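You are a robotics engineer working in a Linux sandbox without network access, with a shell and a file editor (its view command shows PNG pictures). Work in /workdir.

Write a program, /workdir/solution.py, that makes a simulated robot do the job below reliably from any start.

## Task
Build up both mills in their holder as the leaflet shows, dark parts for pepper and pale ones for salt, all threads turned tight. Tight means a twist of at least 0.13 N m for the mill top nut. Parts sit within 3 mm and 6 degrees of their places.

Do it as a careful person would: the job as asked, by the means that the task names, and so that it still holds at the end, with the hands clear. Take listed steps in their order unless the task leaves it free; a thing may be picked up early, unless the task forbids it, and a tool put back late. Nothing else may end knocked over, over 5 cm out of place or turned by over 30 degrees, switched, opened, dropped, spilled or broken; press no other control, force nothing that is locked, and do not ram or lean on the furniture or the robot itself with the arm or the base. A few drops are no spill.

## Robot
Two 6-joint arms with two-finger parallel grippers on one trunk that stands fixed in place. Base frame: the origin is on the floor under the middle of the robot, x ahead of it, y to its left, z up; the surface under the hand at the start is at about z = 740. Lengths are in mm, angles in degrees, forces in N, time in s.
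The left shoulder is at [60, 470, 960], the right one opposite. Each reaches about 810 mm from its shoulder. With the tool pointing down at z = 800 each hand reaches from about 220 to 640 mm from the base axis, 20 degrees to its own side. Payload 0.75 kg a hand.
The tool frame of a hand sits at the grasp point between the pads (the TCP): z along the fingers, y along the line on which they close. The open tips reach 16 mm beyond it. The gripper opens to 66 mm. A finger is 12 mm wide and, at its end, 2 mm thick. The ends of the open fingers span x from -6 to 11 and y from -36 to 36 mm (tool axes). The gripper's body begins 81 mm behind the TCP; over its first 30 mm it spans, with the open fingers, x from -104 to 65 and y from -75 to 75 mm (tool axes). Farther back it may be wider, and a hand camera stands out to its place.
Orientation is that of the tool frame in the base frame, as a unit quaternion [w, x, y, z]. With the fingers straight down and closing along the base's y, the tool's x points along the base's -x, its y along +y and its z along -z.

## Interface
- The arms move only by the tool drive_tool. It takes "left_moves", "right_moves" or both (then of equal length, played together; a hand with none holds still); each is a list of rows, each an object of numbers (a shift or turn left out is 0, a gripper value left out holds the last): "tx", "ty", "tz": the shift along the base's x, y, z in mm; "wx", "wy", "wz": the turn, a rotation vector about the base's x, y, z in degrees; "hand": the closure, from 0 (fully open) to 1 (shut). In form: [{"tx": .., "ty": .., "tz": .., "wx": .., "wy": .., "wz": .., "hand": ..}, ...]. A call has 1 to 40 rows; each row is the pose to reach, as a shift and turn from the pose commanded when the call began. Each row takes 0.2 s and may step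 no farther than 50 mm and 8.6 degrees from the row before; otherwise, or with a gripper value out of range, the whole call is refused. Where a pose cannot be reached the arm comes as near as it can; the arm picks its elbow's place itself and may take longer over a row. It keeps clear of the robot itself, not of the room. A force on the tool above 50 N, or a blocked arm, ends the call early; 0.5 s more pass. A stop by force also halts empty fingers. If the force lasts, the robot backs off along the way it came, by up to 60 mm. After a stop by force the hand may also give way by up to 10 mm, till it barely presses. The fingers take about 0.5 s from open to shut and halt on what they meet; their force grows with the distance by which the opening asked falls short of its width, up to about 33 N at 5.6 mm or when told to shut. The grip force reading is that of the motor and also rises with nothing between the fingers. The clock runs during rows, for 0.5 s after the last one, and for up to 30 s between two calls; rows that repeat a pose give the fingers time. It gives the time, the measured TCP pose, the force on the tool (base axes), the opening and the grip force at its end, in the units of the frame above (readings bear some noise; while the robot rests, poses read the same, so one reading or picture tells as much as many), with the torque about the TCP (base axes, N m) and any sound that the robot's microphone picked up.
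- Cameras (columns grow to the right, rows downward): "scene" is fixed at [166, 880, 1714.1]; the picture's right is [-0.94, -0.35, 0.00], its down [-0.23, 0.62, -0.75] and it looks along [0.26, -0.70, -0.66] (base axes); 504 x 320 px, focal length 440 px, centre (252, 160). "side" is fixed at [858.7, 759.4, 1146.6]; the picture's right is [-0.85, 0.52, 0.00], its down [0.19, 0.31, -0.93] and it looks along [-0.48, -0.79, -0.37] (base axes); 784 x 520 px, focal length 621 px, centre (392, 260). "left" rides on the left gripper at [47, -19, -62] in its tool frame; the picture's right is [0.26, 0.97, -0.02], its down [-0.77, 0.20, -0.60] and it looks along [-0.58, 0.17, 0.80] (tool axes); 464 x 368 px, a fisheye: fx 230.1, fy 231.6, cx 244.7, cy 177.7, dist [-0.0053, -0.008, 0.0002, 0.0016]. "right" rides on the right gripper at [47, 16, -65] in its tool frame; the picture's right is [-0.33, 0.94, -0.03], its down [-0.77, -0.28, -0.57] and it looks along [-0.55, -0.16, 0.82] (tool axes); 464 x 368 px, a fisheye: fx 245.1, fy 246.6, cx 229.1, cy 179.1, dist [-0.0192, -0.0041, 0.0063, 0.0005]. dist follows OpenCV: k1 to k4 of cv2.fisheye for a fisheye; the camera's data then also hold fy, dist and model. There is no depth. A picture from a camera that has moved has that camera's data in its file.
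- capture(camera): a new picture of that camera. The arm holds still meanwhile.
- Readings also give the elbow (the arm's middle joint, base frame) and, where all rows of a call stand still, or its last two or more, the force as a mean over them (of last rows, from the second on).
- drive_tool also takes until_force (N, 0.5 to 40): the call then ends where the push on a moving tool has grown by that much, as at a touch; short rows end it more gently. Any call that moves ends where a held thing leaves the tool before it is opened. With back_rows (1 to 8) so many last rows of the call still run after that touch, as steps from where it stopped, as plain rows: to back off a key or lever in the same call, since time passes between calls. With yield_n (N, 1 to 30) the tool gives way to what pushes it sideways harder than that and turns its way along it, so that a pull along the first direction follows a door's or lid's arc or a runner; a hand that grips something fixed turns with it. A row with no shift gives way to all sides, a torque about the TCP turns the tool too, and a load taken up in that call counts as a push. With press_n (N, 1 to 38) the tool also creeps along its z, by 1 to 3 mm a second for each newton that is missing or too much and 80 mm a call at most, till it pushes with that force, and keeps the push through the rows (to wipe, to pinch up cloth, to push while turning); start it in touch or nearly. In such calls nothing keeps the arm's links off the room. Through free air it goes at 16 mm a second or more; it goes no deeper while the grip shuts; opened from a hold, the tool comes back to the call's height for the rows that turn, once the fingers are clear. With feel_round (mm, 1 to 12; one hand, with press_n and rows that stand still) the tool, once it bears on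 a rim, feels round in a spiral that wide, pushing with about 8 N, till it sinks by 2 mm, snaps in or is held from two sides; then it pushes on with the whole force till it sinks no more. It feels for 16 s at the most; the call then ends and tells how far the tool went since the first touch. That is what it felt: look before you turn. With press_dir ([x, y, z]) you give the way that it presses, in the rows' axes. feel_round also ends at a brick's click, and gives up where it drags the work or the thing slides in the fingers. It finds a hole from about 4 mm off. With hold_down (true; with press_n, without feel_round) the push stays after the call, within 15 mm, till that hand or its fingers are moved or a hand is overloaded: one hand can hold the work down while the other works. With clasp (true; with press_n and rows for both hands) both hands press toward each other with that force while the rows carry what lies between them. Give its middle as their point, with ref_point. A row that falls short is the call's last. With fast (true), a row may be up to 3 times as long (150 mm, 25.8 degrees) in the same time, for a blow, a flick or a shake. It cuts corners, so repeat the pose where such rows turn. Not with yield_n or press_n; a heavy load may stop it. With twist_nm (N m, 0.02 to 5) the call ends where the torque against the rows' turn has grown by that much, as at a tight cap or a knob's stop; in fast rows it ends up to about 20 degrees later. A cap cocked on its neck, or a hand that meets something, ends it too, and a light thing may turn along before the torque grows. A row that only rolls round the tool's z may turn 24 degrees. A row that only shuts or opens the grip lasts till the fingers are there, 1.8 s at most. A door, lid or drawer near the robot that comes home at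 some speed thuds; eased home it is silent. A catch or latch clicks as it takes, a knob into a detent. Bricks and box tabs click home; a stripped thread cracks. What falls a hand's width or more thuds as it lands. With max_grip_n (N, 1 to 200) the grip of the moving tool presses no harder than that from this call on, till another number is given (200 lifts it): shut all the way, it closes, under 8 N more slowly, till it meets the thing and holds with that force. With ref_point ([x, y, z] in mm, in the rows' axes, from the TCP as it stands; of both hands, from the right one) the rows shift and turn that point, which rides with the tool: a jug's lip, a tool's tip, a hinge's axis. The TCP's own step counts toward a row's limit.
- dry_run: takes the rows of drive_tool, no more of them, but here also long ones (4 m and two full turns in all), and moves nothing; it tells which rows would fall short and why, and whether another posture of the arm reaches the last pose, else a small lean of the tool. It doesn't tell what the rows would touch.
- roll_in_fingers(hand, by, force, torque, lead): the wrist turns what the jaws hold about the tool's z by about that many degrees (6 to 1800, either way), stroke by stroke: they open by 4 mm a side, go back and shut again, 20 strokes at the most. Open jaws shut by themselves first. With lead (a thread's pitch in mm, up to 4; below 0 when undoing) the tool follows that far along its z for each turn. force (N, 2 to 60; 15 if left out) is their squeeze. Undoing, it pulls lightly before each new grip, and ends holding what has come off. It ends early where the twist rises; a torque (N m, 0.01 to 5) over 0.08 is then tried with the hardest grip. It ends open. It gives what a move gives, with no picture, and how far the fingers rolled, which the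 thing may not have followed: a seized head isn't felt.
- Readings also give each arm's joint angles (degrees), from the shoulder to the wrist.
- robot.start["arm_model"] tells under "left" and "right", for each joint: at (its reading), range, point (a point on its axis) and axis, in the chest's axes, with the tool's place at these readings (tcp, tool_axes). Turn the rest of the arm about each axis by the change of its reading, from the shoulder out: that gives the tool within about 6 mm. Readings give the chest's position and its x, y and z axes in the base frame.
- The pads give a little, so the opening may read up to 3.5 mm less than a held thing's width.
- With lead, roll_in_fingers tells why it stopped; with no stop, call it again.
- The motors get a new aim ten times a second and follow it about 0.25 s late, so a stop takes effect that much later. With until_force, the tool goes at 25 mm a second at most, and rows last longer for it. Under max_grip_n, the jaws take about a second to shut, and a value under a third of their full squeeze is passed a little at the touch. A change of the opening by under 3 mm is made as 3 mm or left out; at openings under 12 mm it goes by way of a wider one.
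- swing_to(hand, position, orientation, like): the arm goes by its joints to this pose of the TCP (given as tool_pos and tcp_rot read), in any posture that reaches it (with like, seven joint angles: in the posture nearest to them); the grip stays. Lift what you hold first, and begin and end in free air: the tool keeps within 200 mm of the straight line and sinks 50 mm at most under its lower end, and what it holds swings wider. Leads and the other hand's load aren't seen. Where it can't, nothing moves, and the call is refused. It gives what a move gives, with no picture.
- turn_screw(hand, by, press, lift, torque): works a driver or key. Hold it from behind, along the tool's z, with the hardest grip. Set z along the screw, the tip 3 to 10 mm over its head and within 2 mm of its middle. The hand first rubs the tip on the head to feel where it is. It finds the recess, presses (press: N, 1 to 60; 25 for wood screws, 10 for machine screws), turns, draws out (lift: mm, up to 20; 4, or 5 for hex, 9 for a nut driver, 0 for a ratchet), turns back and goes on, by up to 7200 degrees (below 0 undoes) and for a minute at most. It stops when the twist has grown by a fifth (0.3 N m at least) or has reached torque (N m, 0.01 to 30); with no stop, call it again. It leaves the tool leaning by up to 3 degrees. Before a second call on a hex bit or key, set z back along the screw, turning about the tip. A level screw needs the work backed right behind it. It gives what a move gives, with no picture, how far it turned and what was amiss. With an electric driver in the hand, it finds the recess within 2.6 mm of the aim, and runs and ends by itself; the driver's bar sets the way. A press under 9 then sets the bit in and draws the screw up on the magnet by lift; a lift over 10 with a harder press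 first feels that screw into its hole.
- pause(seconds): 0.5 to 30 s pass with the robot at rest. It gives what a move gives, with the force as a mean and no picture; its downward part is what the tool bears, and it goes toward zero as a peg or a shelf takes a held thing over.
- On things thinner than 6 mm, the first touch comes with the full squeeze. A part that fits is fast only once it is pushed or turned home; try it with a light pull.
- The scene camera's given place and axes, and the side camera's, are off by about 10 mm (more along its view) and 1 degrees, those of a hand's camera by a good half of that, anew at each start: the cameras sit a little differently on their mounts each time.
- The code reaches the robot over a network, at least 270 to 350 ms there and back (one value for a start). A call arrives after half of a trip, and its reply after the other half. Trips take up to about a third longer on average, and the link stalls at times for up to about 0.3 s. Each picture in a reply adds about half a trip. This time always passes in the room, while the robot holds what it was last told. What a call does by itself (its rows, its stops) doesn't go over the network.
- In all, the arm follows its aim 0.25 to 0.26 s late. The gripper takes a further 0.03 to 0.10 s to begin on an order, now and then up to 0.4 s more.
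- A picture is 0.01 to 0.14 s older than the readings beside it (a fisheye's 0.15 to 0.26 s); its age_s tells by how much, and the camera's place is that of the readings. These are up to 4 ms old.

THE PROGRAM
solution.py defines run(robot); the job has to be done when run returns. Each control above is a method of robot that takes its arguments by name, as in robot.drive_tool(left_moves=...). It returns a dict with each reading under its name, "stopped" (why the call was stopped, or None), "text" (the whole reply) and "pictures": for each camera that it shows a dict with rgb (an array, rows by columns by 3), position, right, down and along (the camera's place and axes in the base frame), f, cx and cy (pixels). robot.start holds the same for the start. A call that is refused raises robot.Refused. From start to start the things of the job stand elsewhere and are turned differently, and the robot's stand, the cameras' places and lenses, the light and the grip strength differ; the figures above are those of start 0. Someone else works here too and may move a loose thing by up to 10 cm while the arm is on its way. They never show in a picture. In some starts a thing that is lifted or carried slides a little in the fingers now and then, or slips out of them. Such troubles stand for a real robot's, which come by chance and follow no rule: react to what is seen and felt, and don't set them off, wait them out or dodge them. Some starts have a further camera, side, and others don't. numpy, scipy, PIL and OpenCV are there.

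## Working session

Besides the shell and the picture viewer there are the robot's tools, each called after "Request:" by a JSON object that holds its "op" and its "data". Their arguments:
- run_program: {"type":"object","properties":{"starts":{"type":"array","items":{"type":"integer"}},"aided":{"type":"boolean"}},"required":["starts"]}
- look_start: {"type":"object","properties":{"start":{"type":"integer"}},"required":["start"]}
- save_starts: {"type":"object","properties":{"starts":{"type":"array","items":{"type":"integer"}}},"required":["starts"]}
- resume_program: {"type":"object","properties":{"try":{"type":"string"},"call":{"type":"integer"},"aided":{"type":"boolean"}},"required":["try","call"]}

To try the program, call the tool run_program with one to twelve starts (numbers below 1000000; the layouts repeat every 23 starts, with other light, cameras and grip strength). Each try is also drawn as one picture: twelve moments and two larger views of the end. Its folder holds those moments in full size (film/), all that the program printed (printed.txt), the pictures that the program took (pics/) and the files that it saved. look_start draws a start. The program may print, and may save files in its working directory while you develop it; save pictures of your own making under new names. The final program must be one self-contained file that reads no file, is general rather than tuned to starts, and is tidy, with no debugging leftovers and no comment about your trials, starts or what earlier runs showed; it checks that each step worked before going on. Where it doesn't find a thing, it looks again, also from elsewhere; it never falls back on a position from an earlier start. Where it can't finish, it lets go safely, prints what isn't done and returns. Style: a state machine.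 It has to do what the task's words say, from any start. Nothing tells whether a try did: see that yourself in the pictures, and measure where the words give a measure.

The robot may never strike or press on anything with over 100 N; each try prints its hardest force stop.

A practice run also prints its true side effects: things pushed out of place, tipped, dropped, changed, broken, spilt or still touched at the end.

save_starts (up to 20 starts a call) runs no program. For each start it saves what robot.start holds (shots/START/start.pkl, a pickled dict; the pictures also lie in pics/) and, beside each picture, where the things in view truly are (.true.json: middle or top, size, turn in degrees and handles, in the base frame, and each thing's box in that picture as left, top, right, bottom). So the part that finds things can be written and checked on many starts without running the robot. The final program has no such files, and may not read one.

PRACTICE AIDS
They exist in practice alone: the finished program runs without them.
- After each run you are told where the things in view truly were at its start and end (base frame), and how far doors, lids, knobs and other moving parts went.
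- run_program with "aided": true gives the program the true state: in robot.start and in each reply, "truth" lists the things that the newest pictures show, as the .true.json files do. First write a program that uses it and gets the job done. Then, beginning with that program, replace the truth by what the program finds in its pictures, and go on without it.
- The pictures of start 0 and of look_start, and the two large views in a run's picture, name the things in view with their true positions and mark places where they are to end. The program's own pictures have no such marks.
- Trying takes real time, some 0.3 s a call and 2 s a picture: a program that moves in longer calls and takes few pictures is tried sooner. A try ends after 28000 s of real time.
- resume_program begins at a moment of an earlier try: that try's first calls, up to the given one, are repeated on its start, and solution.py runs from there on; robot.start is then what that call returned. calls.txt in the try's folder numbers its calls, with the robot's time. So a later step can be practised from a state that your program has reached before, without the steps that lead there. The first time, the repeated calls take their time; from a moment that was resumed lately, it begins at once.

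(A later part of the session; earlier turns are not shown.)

```bash
cd /workdir; ls; ls src tools; wc -l src/*.py; ls runs 2>/dev/null | tail -20
```

```text
data
pics
runs
shots
solution.py
src
start0
tools
view
src:
a_geometry.py
b_view.py
c_calibrate.py
d_shapes.py
e_find.py
f_arm.py
g_plan.py
h_job.py
i_run.py

tools:
build.sh
cal2.py
cal3.py
common.py
design.py
dev.py
devstate.py
ed.py
err2.py
errmodel.py
exp_base.py
exp_run.py
fake.py
fakerun.py
geo.py
klt.py
lg
lib.py
log.sh
mk.py
mont.py
nuts.py
pl2.py
plot.py
prep.py
prof.py
prof2.py
py
rp.py
scr.py
sfm.py
stats.py
t_adv.py
t_find.py
t_plan.py
t_spring.py
tags.py
  134 src/a_geometry.py
  108 src/b_view.py
   75 src/c_calibrate.py
  247 src/d_shapes.py
  209 src/e_find.py
  164 src/f_arm.py
  217 src/g_plan.py
  595 src/h_job.py
    7 src/i_run.py
 1756 total
031_start13
031_start16
031_start17
031_start19
031_start23
031_start27
031_start38
031_start6
031_start7
031_start8
031_start9
032_start10
032_start13
032_start17
032_start23
032_start7
032_start8
032_start9
033_start23
034_start23
```

```bash
cd /workdir; cat src/h_job.py src/i_run.py
```

```text
# ----------------------------------------------------------- state machine

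# Where the right hand looks at the table from (the left one mirrors it): x, -y, azimuth, pitch, roll.
LOOKOUTS = [(320, 340, -60, 30, -150), (530, 470, 60, 15, -30), (550, 470, 20, 0, -90), (600, 180, -30, 30, 150),
            (600, 120, -10, 30, 150), (410, 310, 60, 15, 30), (280, 360, 20, 15, 0), (450, 80, -30, 15, 0),
            (540, 50, 40, 30, 120), (500, 80, 90, 15, 180), (300, 20, 40, 30, 120), (620, 300, 30, 30, 180),
            (620, 470, 20, 30, 180), (600, 410, 60, 30, -150)]
COARSE = (10, 6, 3, 1.5, 0.8)
EASE, PRESS = -0.8, 0.2  # how the hand bears on a nut, in degrees of the shoulder; PRESS is about 3 N
TIGHT, ENOUGH = 0.28, 0.21  # twists to read: what the task asks for, with room for the wrist's friction and noise
BRISK = 5  # strokes that a nut surely runs free for
PATIENCE = 8  # recoveries for one part


class Job:
    """The job as a state machine: each state is a method that returns the next one."""

    def __init__(self, robot):
        self.robot, self.random = robot, np.random.default_rng(0)
        self.arms = [Arm(robot, side) for side in ("left", "right")]
        self.visits = collections.Counter()  # of each state, since the last part went on
        self.table = self.holder = self.boards = self.fixtures = None
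        self.origin = self.workplace = None  # the holder as it stood at first, and as the building began
        self.stacks = {mill: [] for mill in MILLS}  # each mill's cup and the parts in it
        self.loose, self.decoys = [], []  # parts on the table; (kind, place) of what may be mistaken for one
        self.arm = self.mill = self.part = self.grip = self.pose = self.spot = None  # the plan for one part
        self.axes = self.drop = self.tip = None  # how it is to go on, and the tip of its shaft
        self.gripped = None  # the part in the tool frame, while it is carried
        self.release = None  # the gap that frees the fingers, while they are round something
        self.checks = 0  # looks that are left for a part that may have got onto its mill
        self.strokes, self.tight = 0, False  # of a nut

    def step(self, state):
        """Run one state and return the next."""
        self.visits[state.__name__] += 1
        try:
            return state()
        except (Trouble, self.robot.Refused, ValueError) as trouble:
            print(f"{state.__name__}: {trouble}")
            return self.recover if state != self.finish else None

    # ---- what is known

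    def built(self):
        return [self.holder] + sum(self.stacks.values(), [])

    def fitted(self):
        return [part for stack in self.stacks.values() for part in stack[1:]]

    def room(self, without=(), farthest=0):
        things = [thing for thing in self.built() + self.loose if thing not in without]
        return Room(self.table, things, self.fixtures, farthest)

    def wanted(self):
        return [(kind, mill if kind in SHADED else None)
                for mill, stack in self.stacks.items() for kind in STEPS[len(stack[1:]):]]

    def anchor(self, mill):
        """What the mill's next part is centred on: the topmost of its cup, body and head."""
        return [thing for thing in self.stacks[mill] if thing.kind in ("cup", "body", "head")][-1]

    def seat(self, mill):
        """The mill's next part as it is to sit, and how far it has to come down to get there."""
        anchor, kind = self.anchor(mill), STEPS[len(self.stacks[mill]) - 1]
        height = SEATS[kind] + SHAPES[kind].height / 2 - SEATS.get(anchor.kind, 0)
        entry = SHAPES["cup" if kind == "shaft" else "shaft"].height - SEATS[kind]
        return Thing(kind, anchor.at(height), anchor.axes, anchor.scale), anchor.scale * entry

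    def take_holder(self, holder):
        """Note where the holder is; what is built in it goes along."""
        self.holder = holder
        for mill, stack in self.stacks.items():
            cup = Thing("cup", holder.world(HolderShape.CUPS[mill]), holder.axes, holder.scale)
            stack[:] = [cup] + [part.moved(cup.middle - stack[0].middle, np.eye(3)) for part in stack[1:]]

    # ---- moves that the states share

    def go(self, arm, q, gap=None, held=None):
        if arm.astray:
            arm.rise(arm.pose[0][2] + 10)
        farthest = max(arm.pose[0][0], arm.chain.pose(q)[0][0])
        arm.follow(self.room(farthest=farthest).route(arm.chain, arm.q, q, gap or arm.gap, held, self.random), gap)

    def use(self, arm):
        """Work with this arm; any other gets out of the way."""
        self.arm = arm
        for other in self.arms:
            if other is not arm and abs(other.q - other.home).max() > 5:
                self.go(other, other.home)

    def look_from(self, point, axes, gap=None, held=None):
        """A view from this tool pose, or from as much higher as the hand needs to be clear."""
        arm, room = self.arm, self.room(farthest=point[0])
        postures = [arm.chain.within_reach(point + rise * Z, axes) for rise in range(0, 100, 10)]
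        clear = max(postures, key=lambda q: min(5, room.clearance(arm.chain, *arm.chain.pose(q), gap or arm.gap, held)))
        self.go(arm, clear, gap, held)
        return arm.look()

    def holds(self):
        return abs(self.arm.gap - self.grip.width + 0.7) < 2.5

    def check_grip(self):
        if not self.holds():
            raise Trouble(f"the {self.part.kind} isn't in the fingers")

    def measure_held(self, views):
        """See how the part sits in the fingers: about as it was gripped, unless it has plainly slid."""
        self.check_grip()
        held, views = self.gripped, [view.from_tool() for view in views]
        pivot, shaft = held.local(12 * Z)[2] + held.shape.height / 2, held.kind == "shaft"
        guesses = [copy.copy(held) for _ in range(6 if shaft else 1)]
        for number, guess in enumerate(guesses):
            guess.axes = held.axes @ turn(wrap(10 * number, 60) * Z)
        held = best_fit(guesses, views, (0.6, 0.6, 1), 1, spin=4, blurs=(5, 3, 2, 1.4, 1), pivot=pivot)
        guesses = [held] + [guess.moved(-down * held.axis, np.eye(3)) for guess in guesses[::2]
                            for down in range(8, 60 if shaft else 9, 10) if held.margin < 0.25]
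        slid = best_fit(guesses, views, 4, 8, spin=8, blurs=(14, 9, 5, 3, 2, 1.4, 1), pivot=pivot)
        if slid.margin > max(0.22, held.margin + 0.1, 1.35 * held.margin):
            held = self.gripped = slid
        self.grip.part = held

    # ---- states

    def start(self):
        self.park()
        return self.survey

    def park(self):
        for arm in self.arms:
            arm.rise(990)
            arm.follow([arm.home], 66)

    def survey(self):
        """Look over the whole table with both hands, and find the holder and the parts still to be fitted."""
        views, again = [], self.holder is not None or self.visits["survey"] > 1
        for arm in self.arms:
            sign = arm.chain.sign
            for x, y, azimuth, pitch, roll in LOOKOUTS:
                point = np.array([x, -sign * y, 965]) + again * self.random.uniform([-40, -25, 0], [0, 25, 15])
                arm.follow([arm.chain.within_reach(point, attitude(sign * azimuth, pitch, sign * roll), 604)], 66, 40)
                views.append(arm.look())
            arm.follow([arm.home])
        for _ in range(0 if self.holder else 2):
            self.table, agreeing = calibrate([arm.chain for arm in self.arms], views, self.table or TABLE)
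            if agreeing < 100:
                raise Trouble("the hand cameras can't be calibrated")
        volume = EdgeVolume(views, self.table)
        holder = find_holder(volume, views, self.holder, self.fitted())
        if holder is None:
            raise Trouble("the holder isn't to be seen")
        self.take_holder(holder)
        for mill, stack in self.stacks.items():
            near = nearest_views(views, stack[0].middle + 70 * Z)
            tall = [fit(copy.copy(part), near, 2, 2) for part in stack if near and part.kind in ("shaft", "body", "head")]
            if tall and max(part.margin for part in tall) < 0.07:
                print(f"the {mill} mill has come apart")
                del stack[1:]
        self.loose = find_parts(volume, views, self.wanted(), self.built(), self.loose, self.decoys)
        if self.boards is None:
            boards, stand = find_cover(views, self.table)
            sockets = [part.at(13) for part in self.loose if part.kind == "shaft"]
            rims = [socket + 16 * heading(np.arange(0, 360, 20)) for socket in sockets]
            self.decoys += itertools.product(("ring", "head", "nut"), sockets)
            self.boards, self.fixtures = boards[holder.distance(boards) > 14], np.concatenate([stand] + rims)
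        return self.check if self.checks else self.choose

    def choose(self):
        """Decide what comes next: the holder's place, then the parts in the leaflet's order."""
        nuts = [part for part in self.loose if part.kind == "nut"]
        fitted = [len(stack) - 1 for stack in self.stacks.values()]
        if min(fitted) == len(STEPS):
            return self.put_back if self.origin else self.finish
        if not max(fitted):
            self.workplace = self.holder
            if reach_needed(self.holder, [arm.chain for arm in self.arms], nuts) > 565 + 5 * self.visits["tow"]:
                return self.tow
        kind = STEPS[min(fitted)]
        pairs = [(mill, part) for mill, count in zip(MILLS, fitted) for part in self.loose
                 if count == min(fitted) and part.kind == kind and part.shade in (mill, None)]
        if not pairs:
            raise Trouble(f"a {kind} isn't to be seen")
        plans = []
        for mill, part in pairs:
            room = self.room([part], part.middle[0])
            choices = [grip for grip in grips(part) if abs(grip.pitch) <= {"nut": 0, "shaft": 66}.get(kind, 48)]
            plans.append(best_transfer(room, self.arms, part, *self.seat(mill), choices, self.random) + (mill, part))
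        # Each plan is weighed together with the one that it leaves for the other mill.
        score, *plan = max(zip(plans, plans[::-1]), key=lambda both: both[0][0] + max(0, both[1][0]) / 2)[0]
        self.mill, self.part = plan[-2:]
        if score < 0.3 - 0.3 * self.visits["rearrange"]:
            strayed = norm(self.workplace.world(HolderShape.CUPS[self.mill]) - self.stacks[self.mill][0].middle) > 12
            return self.fetch if kind == "nut" and strayed and self.visits["fetch"] < 2 else self.rearrange
        self.arm, self.grip, self.pose, self.spot = plan[:3] + [None]
        return self.pick

    def rearrange(self):
        """Plan to put a part that can't go straight to its mill on a free spot, or else the part that is in its way."""
        part = self.part
        near = sorted(self.loose, key=lambda other: norm(other.middle - part.middle))
        for count in range(len(near) if self.visits["rearrange"] < 15 else 0):
            room = self.room(near[:count + 1], part.middle[0])
            for self.spot in self.free_spots(part):
                _, *plan = best_transfer(room, self.arms, part, self.spot, 20, grips(part), self.random)
                if plan:
                    self.arm, self.grip, self.pose, self.part = plan + [near[count]]
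                    return self.rearrange if count else self.pick
        self.decoys.append((part.kind, part.middle))
        raise Trouble(f"the {part.kind} can't be gripped")

    def free_spots(self, part):
        """The part on a free piece of the table in easy reach: upright, or else lying. A nut may change sides."""
        taken = np.r_[self.boards, self.room([part]).points]
        lean = 30 if part.kind in SQUAT else 9
        swings = sorted(self.random.uniform(-110, 110, 4), key=abs)
        crossing = part.kind == "nut" and part.tilt < 40 and self.visits["put_aside"]
        for near in [self.anchor(self.mill), part] if crossing else [part]:
            shoulder = min((arm.chain.shoulder for arm in self.arms), key=lambda at: norm(at - near.middle))
            spots = self.random.uniform([270, 130, self.table], [480, 480, self.table], (200, 3)) * np.sign(shoulder)
            free = np.minimum([norm(taken - spot).min() for spot in spots], 60)
            spot = spots[np.argmax(free - abs(norm(spots - shoulder) - 480) / 5 - abs(spots - part.middle)[:, 1] / 6)]
            for tilt, swing in [(0, 0), (lean, 180), (lean, 0), *((90, swing) for swing in swings), (part.tilt, 0)]:
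                axes = turn(tilt * heading(bearing(spot - shoulder) - 90 + swing))
                for spare in (0, 10) if tilt else (0,):
                    yield Thing(part.kind, spot + (part.scale * part.shape.depth(axes[:, 2]) + spare) * Z, axes, part.scale)

    def tow(self):
        """Spread the fingertips in one cup and slide the empty holder to where both hands reach it from above."""
        nuts = [part for part in self.loose if part.kind == "nut"]
        room = self.room(self.built())
        arm, poses = hold_by_cup(room, self.arms, tow_tracks(room, self.arms, self.holder, self.boards, nuts, self.random))
        self.use(arm)
        point, axes = poses[0]
        point = point + self.measure_holder([self.look_from(point - 45 * axes[:, 2], axes, TOWING_GAP)])
        self.origin = self.origin or self.holder
        arm.straight(point + 18 * Z, axes)
        self.release = TOWING_GAP - 8
        arm.advance(TIPS, point + axes @ TIPS, -Z, (12, 7, 3, 0))
        arm.fingers(60, 8)
        if not TOWING_GAP < arm.gap < 55:
            raise Trouble("the fingers aren't in the cup")
        self.drag(poses, 0.5)
        point, axes = arm.pose
        self.let_go()
        self.measure_holder([self.look_from(self.holder.middle + 130 * Z + side * axes[:, 1], axes, 66)
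                             for side in (-40, 40)], point)
        return self.choose

    def fetch(self):
        """Slide a holder that has strayed back to where the building began."""
        self.origin = self.origin or self.workplace
        self.slide_to(self.workplace)
        return self.choose

    def put_back(self):
        """Slide the holder back to its old place."""
        if norm(self.origin.middle - self.holder.middle) < 35 and angle(self.origin.axes[:, 0], self.holder.axes[:, 0]) < 22:
            self.origin = None
        if not self.origin or self.visits["put_back"] > 7:
            return self.finish
        self.slide_to(self.origin)
        return self.put_back

    def slide_to(self, goal):
        """Slide the holder toward the goal by the foot of a mill, if may be of the one that has the farther to go."""
        holder, farthest = self.holder, max(goal.middle[0], self.holder.middle[0]) + 50
        track = slide(holder, (goal.middle - holder.middle) * [1, 1, 0], turn_vector(goal.axes @ holder.axes.T)[2])
        arm, poses, pinch = hold_by_mill(self.room(self.built(), farthest), self.room((), farthest), self.arms, track)
< truncated lines 270-317 >
...xis, np.eye(3)) for up in shifts], views, (3, 3, 2), 4, blurs=COARSE)
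        ways = [np.eye(3)] + ways_to_lie(part.kind) if part.margin < 0.7 * TYPICAL[part.kind] else []
        guesses = [Thing(part.kind, part.middle, way, part.scale) for way in ways + [part.axes @ turn(180 * X)]]
        other = best_fit(guesses, views, 3, 8, blurs=COARSE)
        turned = 10 < angle(other.axis, part.axis) < (150 if part.kind == "spring" else 181)
        if turned and other.margin > max(part.margin + 0.05, 0.6 * TYPICAL[part.kind]) and self.visits["pick"] < 8:
            self.part.middle, self.part.axes = other.middle, other.axes
            return self.choose
        self.decoys.append((part.kind, self.part.middle))
        margin = cone_margin(part, views) if part.kind == "shaft" and part.tilt > 40 else part.margin
        if margin < 0.5 * TYPICAL[part.kind] or part.floor < self.table - 9 or part.kind == "spring" and glitter(part, views) < 0.2:
            raise Trouble(f"the {part.kind} isn't where it was")
        pinch, self.release = grip.part.at(grip.height), grip.open
        arm.advance(pinch, part.at(grip.height), axes[:, 2], (24, 14, 7, 3, 0), 5)
        arm.fingers(0)
        self.release = max(grip.width, arm.gap) + 9
        self.check_grip()
        self.decoys.pop()
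        self.loose.remove(self.part)
        lean = arm.pose[1].T @ axes @ grip.part.axis * [1, 0, 1]
        point, axes = arm.pose
        swing = turn_onto(grip.part.axis, lean)
        self.gripped = grip.part.moved((part.at(grip.height) - point) @ axes * [1, 0, 1] - swing @ pinch, swing)
        self.visits["aim"] = 0
        return self.lift

    def lift(self):
        """Lift the part off the table, or off a shaft that it won't go down, and see how it sits."""
        seat, entry = self.seat(self.mill)
        point, axes = self.arm.pose
        below = seat.middle + (entry + 12) * Z - self.arm.where(self.gripped.middle)
        rise = below[2] if norm(below[:2]) < 25 else min(35, self.table + 160 - point[2])
        self.arm.straight(point + max(rise, 0) * Z, axes, 12)
        self.measure_held([self.arm.look()])
        if rise > 20 and self.grip.part.moved(*self.arm.pose).floor < self.table + 20:
            return self.lift
        return self.put_aside if self.spot or self.visits["aim"] > 2 else self.aim

    def way_to_put(self, seat, entry):
        """The part's axes and its drop in the best way to put it down, from where the arm now is."""
        arm, grip = self.arm, self.grip

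        def merit(way):
            q = arm.chain.solve(*grip.tool(seat.middle, way[1]))
            travel = 3 * arm.chain.sign * q[5] if seat.kind == "nut" and not self.spot else abs(q - arm.q).max()
            return way[0] + min(q[2], 75) / 150 - travel / 600

        way = max(ways_to_put(self.room(), arm.chain, grip, seat, entry), key=merit, default=None)
        if way is None:
            raise Trouble(f"the {seat.kind} can't be put down as it is held")
        return way[1:]

    def let_go(self):
        """Free the fingers and draw them back."""
        gap, self.release, self.gripped = self.release, None, None
        self.arm.fingers(gap)
        point, axes = self.arm.pose
        self.arm.straight(point + 45 * unit(Z - 2 * axes[:, 2]), axes, 12)

    def put_aside(self):
        """Set the part down on a free spot: out of the way, or to be gripped anew."""
        arm, grip, room, self.checks = self.arm, self.grip, self.room(), 0
        for spot in filter(None, [self.spot, *self.free_spots(grip.part.moved(*arm.pose))]):
            if any(ways_to_put(room, arm.chain, grip, spot, 20)):
                break
        axes, _ = self.way_to_put(spot, 20)
        self.go(arm, arm.chain.solve(*grip.tool(spot.middle + 25 * Z, axes)), held=grip.part)
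        self.measure_held([arm.look()])
        arm.straight(*grip.tool(spot.middle + 12 * Z, axes))
        arm.advance(grip.part.middle, spot.middle, -Z, (6, 2, -1, -3))
        self.loose.append(grip.part.moved(*arm.pose))
        self.let_go()
        return self.choose if spot.tilt < 10 else self.start

    def aim(self):
        """Bring the part over its mill, and measure both from two sides."""
        arm, grip = self.arm, self.grip
        seat, entry = self.seat(self.mill)
        if norm(grip.part.at(grip.height) - 12 * Z) > 15 or not any(ways_to_put(self.room(), arm.chain, grip, seat, entry)):
            return self.put_aside
        self.axes, self.drop = self.way_to_put(seat, entry)
        point, axes = grip.tool(seat.middle + (entry + 12) * Z, self.axes)
        sight, target = arm.view.past(grip.part).from_tool(), seat.at(0) + np.outer(entry - np.arange(0, 30, 3), Z)
        views = []
        for side in (-1, 1):
            places = [point + ahead * np.cross(axes[:, 1], Z) + side * (seat.shape.radius + aside) * axes[:, 1]
                      for aside in (16, 30, 45) for ahead in (np.clip(20 - grip.pitch, 0, 35), 0, -25)]
            place = max(places, key=lambda place: min(0.6, sight.sees((target - place) @ axes).mean()))
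            views.append(self.look_from(place, axes, held=grip.part))
        self.measure_held(views)
        views = [view.past(grip.part) for view in views]
        if not self.measure_mill(views) and seat.kind == "shaft":
            raise Trouble("the holder isn't where it was")
        if seat.kind != "shaft":
            self.measure_rod(views)
        self.checks, self.strokes, self.tight = 2, 1, False
        return self.lower if seat.kind == "shaft" else self.thread

    def measure_mill(self, views, shift=(2.5, 2.5, 1)):
        """See where the mill stands; tells whether it showed."""
        stack, anchor = self.stacks[self.mill], self.anchor(self.mill)
        seen = fit(copy.copy(anchor), views, shift, 0, blurs=COARSE, others=[t for t in stack if t is not anchor])
        if seen.margin > 0.22:
            stack[:] = [thing.moved(seen.middle - anchor.middle, np.eye(3)) for thing in stack]
        return seen.margin > 0.22

    def measure_rod(self, views):
        shaft, *parts = self.stacks[self.mill][1:]
        shaft.buried = max([8] + [SEATS[part.kind] + part.shape.height for part in parts])
        shaft = fit(copy.copy(shaft), views, (2, 2, 0.7), 1, blurs=COARSE, pivot=0)
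        if shaft.margin < 0.12:
            raise Trouble("the shaft isn't where it was")
        self.tip = shaft.at(shaft.shape.height)

    def thread(self):
        """Pass the part over the tip of its shaft; where it lands on the tip, try again a little beside."""
        arm, grip = self.arm, self.grip
        seat, _ = self.seat(self.mill)
        point, axes = grip.tool(self.tip + seat.middle - seat.at(0) + 13 * Z, self.axes)
        self.go(arm, arm.chain.within_reach(point, axes, 604), held=grip.part)
        for ahead, aside in ((0, 0), (-1.5, 0), (1.5, 0), (0, 1.5), (0, -1.5)):
            tip = self.tip + ahead * np.cross(axes[:, 1], Z) + aside * axes[:, 1]
            if seat.kind == "nut":
                held, self.gripped = self.gripped, None  # lifting a nut that has caught would lift the mill
                arm.advance(grip.part.at(0), tip, -Z, range(10, -7, -2))
                arm.bear(PRESS)
                arm.roll(360)
                self.part = grip.part.moved(*arm.pose)
                if (tip - self.part.at(0))[2] < 10 and self.nut_has_caught():
                    return self.regrip
                self.gripped = held
                arm.roll(-360)
            else:
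                arm.advance(grip.part.at(0), tip, -Z, range(10, -9, -2))
                if (tip - arm.where(grip.part.at(0)))[2] > 4.3:
                    return self.lower
            arm.straight(point, axes)
        return self.lift

    def nut_has_caught(self):
        """Whether the shaft holds the nut back when the arm sways gently, or else the mill's head goes along."""
        arm, nut, head = self.arm, self.grip.part, self.anchor(self.mill)
        arm.advance(nut.middle, arm.where(nut.middle) + 1.5 * Z, Z, (1, 0))
        eased, seen = arm.command, []
        for sway in (-0.5, 0.5):
            arm.drive([eased + sway * BASE] * 2)
            view, place = arm.look().past(nut), arm.where(nut.middle)
            along = head.moved((place - head.middle) * [0.8, 0.8, 0], np.eye(3))
            seen.append((place, best_fit([head, along], [view], (2, 2, 0), 0, blurs=COARSE[1:]).middle))
        arm.drive([eased] * 2)
        swayed, followed = np.diff(seen, axis=0)[0, :, :2]
        return norm(swayed) < 4 or followed @ swayed > 0.35 * swayed @ swayed

    def lower(self):
        """Bring the part down to its seat and let go of it."""
        arm, grip = self.arm, self.grip
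        seat, entry = self.seat(self.mill)
        if seat.kind == "shaft":
            self.go(arm, arm.chain.solve(*grip.tool(seat.middle + (entry + 10) * Z, self.axes)), held=grip.part)
        pause = max(self.drop + 5, {"shaft": 16, "ring": 16, "body": 24}.get(seat.kind, 12))
        stops = np.arange(pause, (arm.where(grip.part.at(0)) - seat.at(0))[2] - 2, 15)[::-1]
        if not arm.advance(grip.part.at(0), seat.at(0), -Z, stops, 7):
            return self.lift
        if seat.kind in ("shaft", "ring", "body"):
            view = arm.look()
            self.measure_held([view])
            self.measure_mill([view.past(grip.part)], (1, 1, 0.2) if seat.kind == "shaft" else (2, 2, 0.5))
            seat, _ = self.seat(self.mill)
            if not arm.advance(grip.part.at(0), seat.at(0), -Z, pause - np.array([2.5, 4.5, 6.5]), 5):
                return self.lift
        arm.feel_in(grip.part.at(0), seat.at(0) + self.drop * Z)
        self.check_grip()
        if (arm.where(grip.part.at(0)) - seat.at(0))[2] > self.drop + 3:
            return self.lift
        self.let_go()
        return self.check

    def inspect(self, seat):
        """Two close views of a place on a mill, from the side."""
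        arm, room = self.arm, self.room()
        azimuth = bearing(seat.middle - arm.chain.shoulder)
        ways = [attitude(azimuth + askance, pitch) for pitch in (25, 35, 12, 0) for askance in (0, 30, -30, 60, -60)]
        place = seat.at(max(PINCHES[seat.kind][0]))
        pairs = [[(place + axes @ [0, side, -55], axes) for side in (-15, 15)] for axes in ways]
        return [self.look_from(*pose, 62) for pose in max(pairs, key=lambda poses: min(0.6, room.ease(arm.chain, poses, 62)))]

    def check(self):
        """See that the part sits where it should; one that sits askew is loose again."""
        stack, self.checks = self.stacks[self.mill], self.checks - 1
        seat, _ = self.seat(self.mill)
        views = self.inspect(seat)
        stack.append(seat)
        self.measure_mill(views)
        seat = stack.pop()
        seat.buried = {"shaft": 7, "ring": 3, "body": 10}.get(seat.kind, -np.inf)
        home = fit(copy.copy(seat), views, (1, 1, 0.4), 1, blurs=COARSE[2:], others=stack, pivot=0)
        askew = fit(seat.moved(4 * Z, np.eye(3)), views, 4, 6, blurs=COARSE, others=stack, pivot=0)
        off = askew.middle[2] - home.middle[2] > 3.5 or askew.tilt > 7 and seat.kind != "spring"
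        part = askew if off and askew.margin > max(0.2, home.margin + 0.05) else home
        if (coils(part, views) if part.kind == "spring" else part.margin) < 0.15:
            raise Trouble(f"the {part.kind} isn't on its mill")
        if part.kind == "nut" and not self.tight:
            self.part, self.checks = part, 2
            self.go(self.arm, self.arm.chain.within_reach(*self.grip.tool(part.middle + 22 * Z, self.axes), 604))
            return self.regrip
        self.checks = 0
        if part is askew and not self.tight:
            part.shade = self.part.shade
            self.loose.append(part)
            return self.choose
        stack.append(home)
        self.visits.clear()
        if self.tight:
            self.measure_holder(views, home.middle)
        return self.choose

    def regrip(self):
        """Open the fingers, turn them back, see where the nut has got to and take it again."""
        arm, self.release = self.arm, self.grip.width + 14
        arm.bear(EASE)
        arm.fingers(self.release)
        self.strokes += 1
        if self.strokes > 16:
            raise Trouble("the nut doesn't get tight")
        arm.roll(-360)
        self.part = fit(Thing("nut", self.part.middle, np.eye(3), self.part.scale), [arm.look()], (3, 3, 1.5), 0, blurs=COARSE)
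        if self.part.margin < 0.15:
            raise Trouble("the nut isn't where it was")
        pinch = self.part.at(self.grip.height)
        arm.advance(NUT_PINCH, pinch, -Z, np.r_[np.arange(0, (arm.where(NUT_PINCH) - pinch)[2], 10)[:0:-1], 1, 0.5, 0])
        arm.fingers(0)
        if arm.gap < self.grip.width - 5:
            raise Trouble("the nut isn't in the fingers")
        arm.bear(PRESS)
        return self.screw if self.strokes <= BRISK else self.tighten

    def screw(self):
        """Run the nut down by one stroke of the wrist."""
        if self.arm.roll(360, twist_nm=0.15) and self.arm.twist < 0.13:
            return self.regrip
        self.strokes = BRISK
        self.let_go()
        return self.check

    def tighten(self):
        """Turn on step by step till the wrist reads the full twist, or keeps reading enough as the holder turns along."""
        arm, twists, creeping = self.arm, [0] * 6, 0
        while creeping < 30 and arm.chain.sign * arm.command[5] < 167:
            firm = max(twists[-2:]) > 0.11
            creeping += firm
            arm.roll(0.7 if firm else 11)
            twists.append(arm.twist)
            if twists[-1] > TIGHT or np.mean(twists[-6:]) > ENOUGH - 0.001 * creeping:
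                print(f"{self.mill} nut: tight at {max(twists):.2f} N m")
                self.tight = True
                arm.follow([arm.q])
                self.let_go()
                return self.check
        return self.regrip

    def recover(self):
        """Get the hand free, without dropping what it carries, to see anew how things stand."""
        if self.gripped and self.holds() and self.visits["recover"] < PATIENCE + 3:
            self.spot = next(self.free_spots(self.part))
            return self.lift
        if self.release:
            self.let_go()
        if self.visits["recover"] > PATIENCE:
            return self.finish
        return self.check if self.checks == 2 else self.start

    def finish(self):
        """Say how far the job has got, and take the hands away."""
        for mill, stack in self.stacks.items():
            left = ", ".join(STEPS[len(stack[1:]):])
            print(f"{mill} mill:", f"not done, still to be fitted: {left}" if left else "built up and tight")
        if self.origin:
            print(f"not done: the holder is still {norm(self.holder.middle - self.origin.middle):.0f} mm from its old place")
        self.park()


def run(robot):
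    job = Job(robot)
    state = job.start
    while state:
        state = job.step(state)
```

```bash
cd /workdir; sed -n 266,322p src/h_job.py; cat src/f_arm.py
```

```text
        """Slide the holder toward the goal by the foot of a mill, if may be of the one that has the farther to go."""
        holder, farthest = self.holder, max(goal.middle[0], self.holder.middle[0]) + 50
        track = slide(holder, (goal.middle - holder.middle) * [1, 1, 0], turn_vector(goal.axes @ holder.axes.T)[2])
        arm, poses, pinch = hold_by_mill(self.room(self.built(), farthest), self.room((), farthest), self.arms, track)
        self.use(arm)
        point, axes = poses[0]
        self.measure_holder([self.look_from(point - 50 * axes[:, 2], axes, 66)])
        self.release = 66
        arm.advance(12 * Z, self.holder.world(pinch), axes[:, 2], (36, 24, 14, 6, 0), 6)
        arm.fingers(0)
        if arm.gap < 42:
            raise Trouble("the mill isn't in the fingers")
        self.drag([(point - 2 * Z, axes) for point, axes in poses], 1)
        point, axes = arm.pose
        self.let_go()
        self.measure_holder([arm.look(), self.look_from(point - 80 * axes[:, 2] + 30 * Z, axes)], point + 12 * axes[:, 2])

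    def drag(self, poses, resting):
        """Take the gripped holder through these tool poses, make up for what the arm trails, and stop pulling."""
        arm, path = self.arm, [self.arm.chain.solve(*pose) for pose in poses[1:]]
        point, axes = arm.pose
        holder = self.holder.moved(-point @ axes, axes.T)
        try:
            arm.follow(path, step=10, resting=resting)
            arm.drive(np.linspace(arm.command, arm.command + (path[-1] - arm.q) * BASE, 7)[1:])
        except Trouble as trouble:
            print(f"the holder slides hard: {trouble}")
        arm.follow([arm.q], step=15)
        holder = holder.moved(*arm.pose)
        holder.middle[2], holder.axes = self.holder.middle[2], turn(bearing(holder.axes[:, 0]) * Z)
        self.take_holder(holder)

    def measure_holder(self, views, pivot=None):
        """See where the holder is, which may have swung about a pivot; returns how far off it was."""
        old = self.holder
        guesses = [old] if pivot is None else [old.moved(pivot - turn(a * Z) @ pivot, turn(a * Z)) for a in range(-60, 61, 10)]
        holder = best_fit(guesses, views, (6, 6, 1), 0, spin=4, blurs=COARSE, others=self.fitted())
        if holder.margin < 0.15:
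            raise Trouble("the holder isn't where it should be")
        self.take_holder(holder)
        return holder.middle - old.middle

    def pick(self):
        """Look at the part from close by and grip it; if it turns out to lie another way, plan anew."""
        arm, grip, (point, axes) = self.arm, self.grip, self.pose
        self.use(arm)
        room = self.room(farthest=self.part.middle[0])
        aside = max((point - 70 * axes[:, 2] + side * axes[:, 1] for side in (35, -35, 0)),
                    key=lambda place: min(0.6, room.ease(arm.chain, [(place, axes)], grip.open)))
        views = [self.look_from(place, axes, grip.open) for place in (aside, point - 35 * axes[:, 2])]
        shifts = range(-8, 9, 4) if self.part.kind == "spring" else [0]  # one coil passes for the next
        part = best_fit([self.part.moved(up * self.part.axis, np.eye(3)) for up in shifts], views, (3, 3, 2), 4, blurs=COARSE)
        ways = [np.eye(3)] + ways_to_lie(part.kind) if part.margin < 0.7 * TYPICAL[part.kind] else []
        guesses = [Thing(part.kind, part.middle, way, part.scale) for way in ways + [part.axes @ turn(180 * X)]]
        other = best_fit(guesses, views, 3, 8, blurs=COARSE)
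        turned = 10 < angle(other.axis, part.axis) < (150 if part.kind == "spring" else 181)
        if turned and other.margin > max(part.margin + 0.05, 0.6 * TYPICAL[part.kind]) and self.visits["pick"] < 8:


# -------------------------------------------------------------------- arms

BASE = np.eye(6)[0]  # a turn of the first joint alone


class Trouble(Exception):
    """A step didn't work out; the state machine looks again and retries."""


class Arm:
    """Drives one arm along joint paths and keeps track of what it was last told."""

    def __init__(self, robot, side):
        self.robot, self.side, self.chain = robot, side, Chain(side)
        self.mount = read_mount(robot.start, robot.start["pictures"][side], side)
        # How far each joint comes to rest from its command, after falling and after rising.
        self.friction = np.array([[0.1, 2.0, 1.0, 0.2, 0.2, 0.15], [-0.1, 0.3, 0.15, -0.2, -0.15, -0.15]])
        self.home = self.chain.solve(np.array([280, -370 * self.chain.sign, 1000]), attitude(25 * self.chain.sign, 0))
        self.note(robot.start)
        self.command, self.view = self.q, None
        self.astray = False  # after a stop, the command is known only to a centimetre

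    def note(self, reply):
        self.reply = reply
        self.q = self.chain.inverse(*read_pose(reply, self.side))
        self.gap = reply[self.side + "_finger_gap"]

    @property
    def pose(self):
        return self.chain.pose(self.q)

    def where(self, local):
        point, axes = self.pose
        return point + axes @ local

    def lag(self, q):
        """The friction's lags in a posture; those of the shoulder grow with its load."""
        lever = 306 * np.sin(np.radians(q[1] + Chain.BEND)) + 180 * np.sin(np.radians(q[1] + q[2]))
        return self.friction * [1, (40 + max(lever, 120)) / 410, 1, 1, 1, 1]

    def rise(self, height):
        """Go up to this height by an absolute order, so that the command is known again."""
        point, axes = self.pose
        self.command = self.chain.within_reach(np.r_[point[:2], max(point[2], height)], axes)
        self.astray = False
        point, axes = self.chain.forward(self.command)
        x, y, z, w = Rotation.from_matrix(axes).as_quat().tolist()
        self.note(self.robot.swing_to(hand=self.side, position=point.tolist(), orientation=[w, x, y, z],
                                      like=np.insert(self.command, 2, 0).tolist()))

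    def drive(self, path, gap=None, **options):
        """Command joint angles and the fingers' gap, row by row; False where a twist that was asked for ends it."""
        plan = list(zip(np.minimum(path, Chain.HIGH + 3.5), np.broadcast_to(gap, len(path))))
        for first in range(0, len(plan), 20):
            point, axes = self.chain.forward(self.command)
            rows = []
            for q, gap in plan[first:first + 20]:
                to_point, to_axes = self.chain.forward(q)
                shift = np.r_[to_point - point, turn_vector(to_axes @ axes.T)].round(4).tolist()
                rows.append(dict(zip(("tx", "ty", "tz", "wx", "wy", "wz"), shift)))
                if gap is not None:
                    rows[-1]["hand"] = float(np.clip(1 - gap / 66, 0, 1))
            self.note(self.robot.drive_tool(**{self.side + "_moves": rows}, **options))
            stopped = self.reply["stopped"] or "out of reach" in self.reply["text"] and "a pose was out of reach"
            self.command = q
            if stopped:
                self.command, self.astray = self.q, True
                if "torque grew" in stopped:
                    return False
                raise Trouble(stopped)
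        return True

    def follow(self, waypoints, gap=None, step=30, resting=0.0):
        """Pass through joint waypoints, allowing for friction; a resting hand keeps bearing on what is under it."""
        path, last = [self.command], self.q
        for q in waypoints:
            rising = np.clip(0.5 + 2 * (q - last), resting, 1)
            path += self.chain.between(path[-1], q - (self.lag(q) * [1 - rising, rising]).sum(0), step, 7.8)
            last = q
        self.drive(path[1:] + path[-1:], gap)

    def straight(self, point, axes, step=20):
        start = self.pose[0]
        points = np.linspace(start, point, int(norm(point - start) / step) + 3)[1:]
        self.follow([self.chain.within_reach(p, axes, 604) for p in points])

    def nudge(self, local, way, steps):
        """Move a point of the tool by the command: rows of a shift (x, y, z) and a turn about the vertical.

        The wrist makes the shifts across the way, so that the shoulder and the elbow needn't reverse.
        """
        point, axes = self.chain.forward(self.command)
        aside, lever = heading(self.chain.sign * self.q[0] + 90), local + Chain.HAND * Z
        across, path = np.cross(way, aside), []
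        gain = np.cross(aside, axes @ lever) @ across
        for step in steps:
            swing = step[:3] @ across * gain / max(abs(gain), 100) ** 2
            turned = turn(step[3] * Z + np.degrees(swing) * aside) @ axes
            path.append(self.chain.inverse(point + step[:3] + (axes - turned) @ local, turned))
        return path

    def slack(self, rises):
        """How far the command must go before friction lets the shoulder and the elbow rise, or else fall."""
        falling, rising = self.q - self.command - self.lag(self.q)
        return np.where(rises, np.maximum(rising - 0.1, 0), np.minimum(falling + 0.1, 0)) * [0, 1, 1, 0, 0, 0]

    def advance(self, local, goal, way, stops, leeway=3.0):
        """Bring a point of the tool along a line to the goal, correcting at stops so far before it.

        Returns False as soon as something holds it back, or aside, by more than the leeway.
        """
        ahead, rose = (goal - self.where(local)) @ way, None
        for number, stop in enumerate(stops):
            error = goal - ahead * way - self.where(local)
            shift = (ahead - stop) * way + error * np.clip(norm(error) / 3, 0.6, 0.9)
            path = self.nudge(local, way, np.linspace(0, np.r_[shift, 0], int(norm(shift) / 6) + 2)[1:])
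            rises = self.nudge(local, way, [np.r_[way, 0]])[0] > self.command
            self.drive(path + self.slack(rises) * (rises != rose))
            ahead, rose = stop, rises
            error = goal - stop * way - self.where(local)
            if max(error @ way, norm(np.cross(error, way)) - 3) > leeway + 3 * (number == 0):
                return False
        return True

    def feel_in(self, local, goal, tries=14):
        """Lower a point of the tool to the goal. Where it is held up, jiggle it ever more widely, bearing lightly."""
        height = ordered = self.where(local)[2]
        stuck = 0
        while stuck < (tries if height > goal[2] + 2.5 else 1) and ordered > goal[2] - 0.5:
            error = goal - self.where(local)
            height = min(height, goal[2] - error[2])
            steps = [np.r_[0.4 * error[:2], height - 2.6 - ordered, 0]]
            if height - ordered > 2:
                stuck += 1
                size = 0.5 + 0.14 * stuck
                steps[:0] = [steps[0] + size * np.r_[heading(a), 2.5 * (-1) ** stuck] for a in range(0, 361, 90)]
            self.drive(self.nudge(local, -Z, steps))
            ordered = height - 2.6

    def bear(self, degrees):
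        """Order the shoulder so far beyond where it is, and the elbow to match: the hand presses straight down."""
        elbow = Chain.UPPER * np.sin(np.radians(self.q[1] + Chain.BEND))
        share = 1 - elbow / norm((self.pose[0] - self.chain.shoulder)[:2])
        end = np.r_[self.command[0], self.q[1] + degrees, self.q[2] + degrees * share, self.command[3:]]
        self.drive(np.linspace(self.command, end, 4)[1:])

    def roll(self, by, **options):
        """Turn the last joint alone, about the tool's z, by so much or as far as it goes."""
        end = np.r_[self.command[:5], np.clip(self.command[5] + self.chain.sign * by, -168, 168)]
        return self.drive(np.linspace(self.command, end, int(abs(end - self.command)[5] / 22) + 2)[1:], **options)

    @property
    def twist(self):
        return self.reply[self.side + "_moment"][2]

    def fingers(self, gap, steps=1):
        self.drive([self.command] * (steps + 1), np.r_[np.linspace(self.gap, gap, steps + 1)[1:], gap])

    def look(self):
        picture = self.robot.capture(camera=self.side)["pictures"][self.side]
        self.view = View(picture, self.chain, self.mount, self.gap)
        return self.view
```

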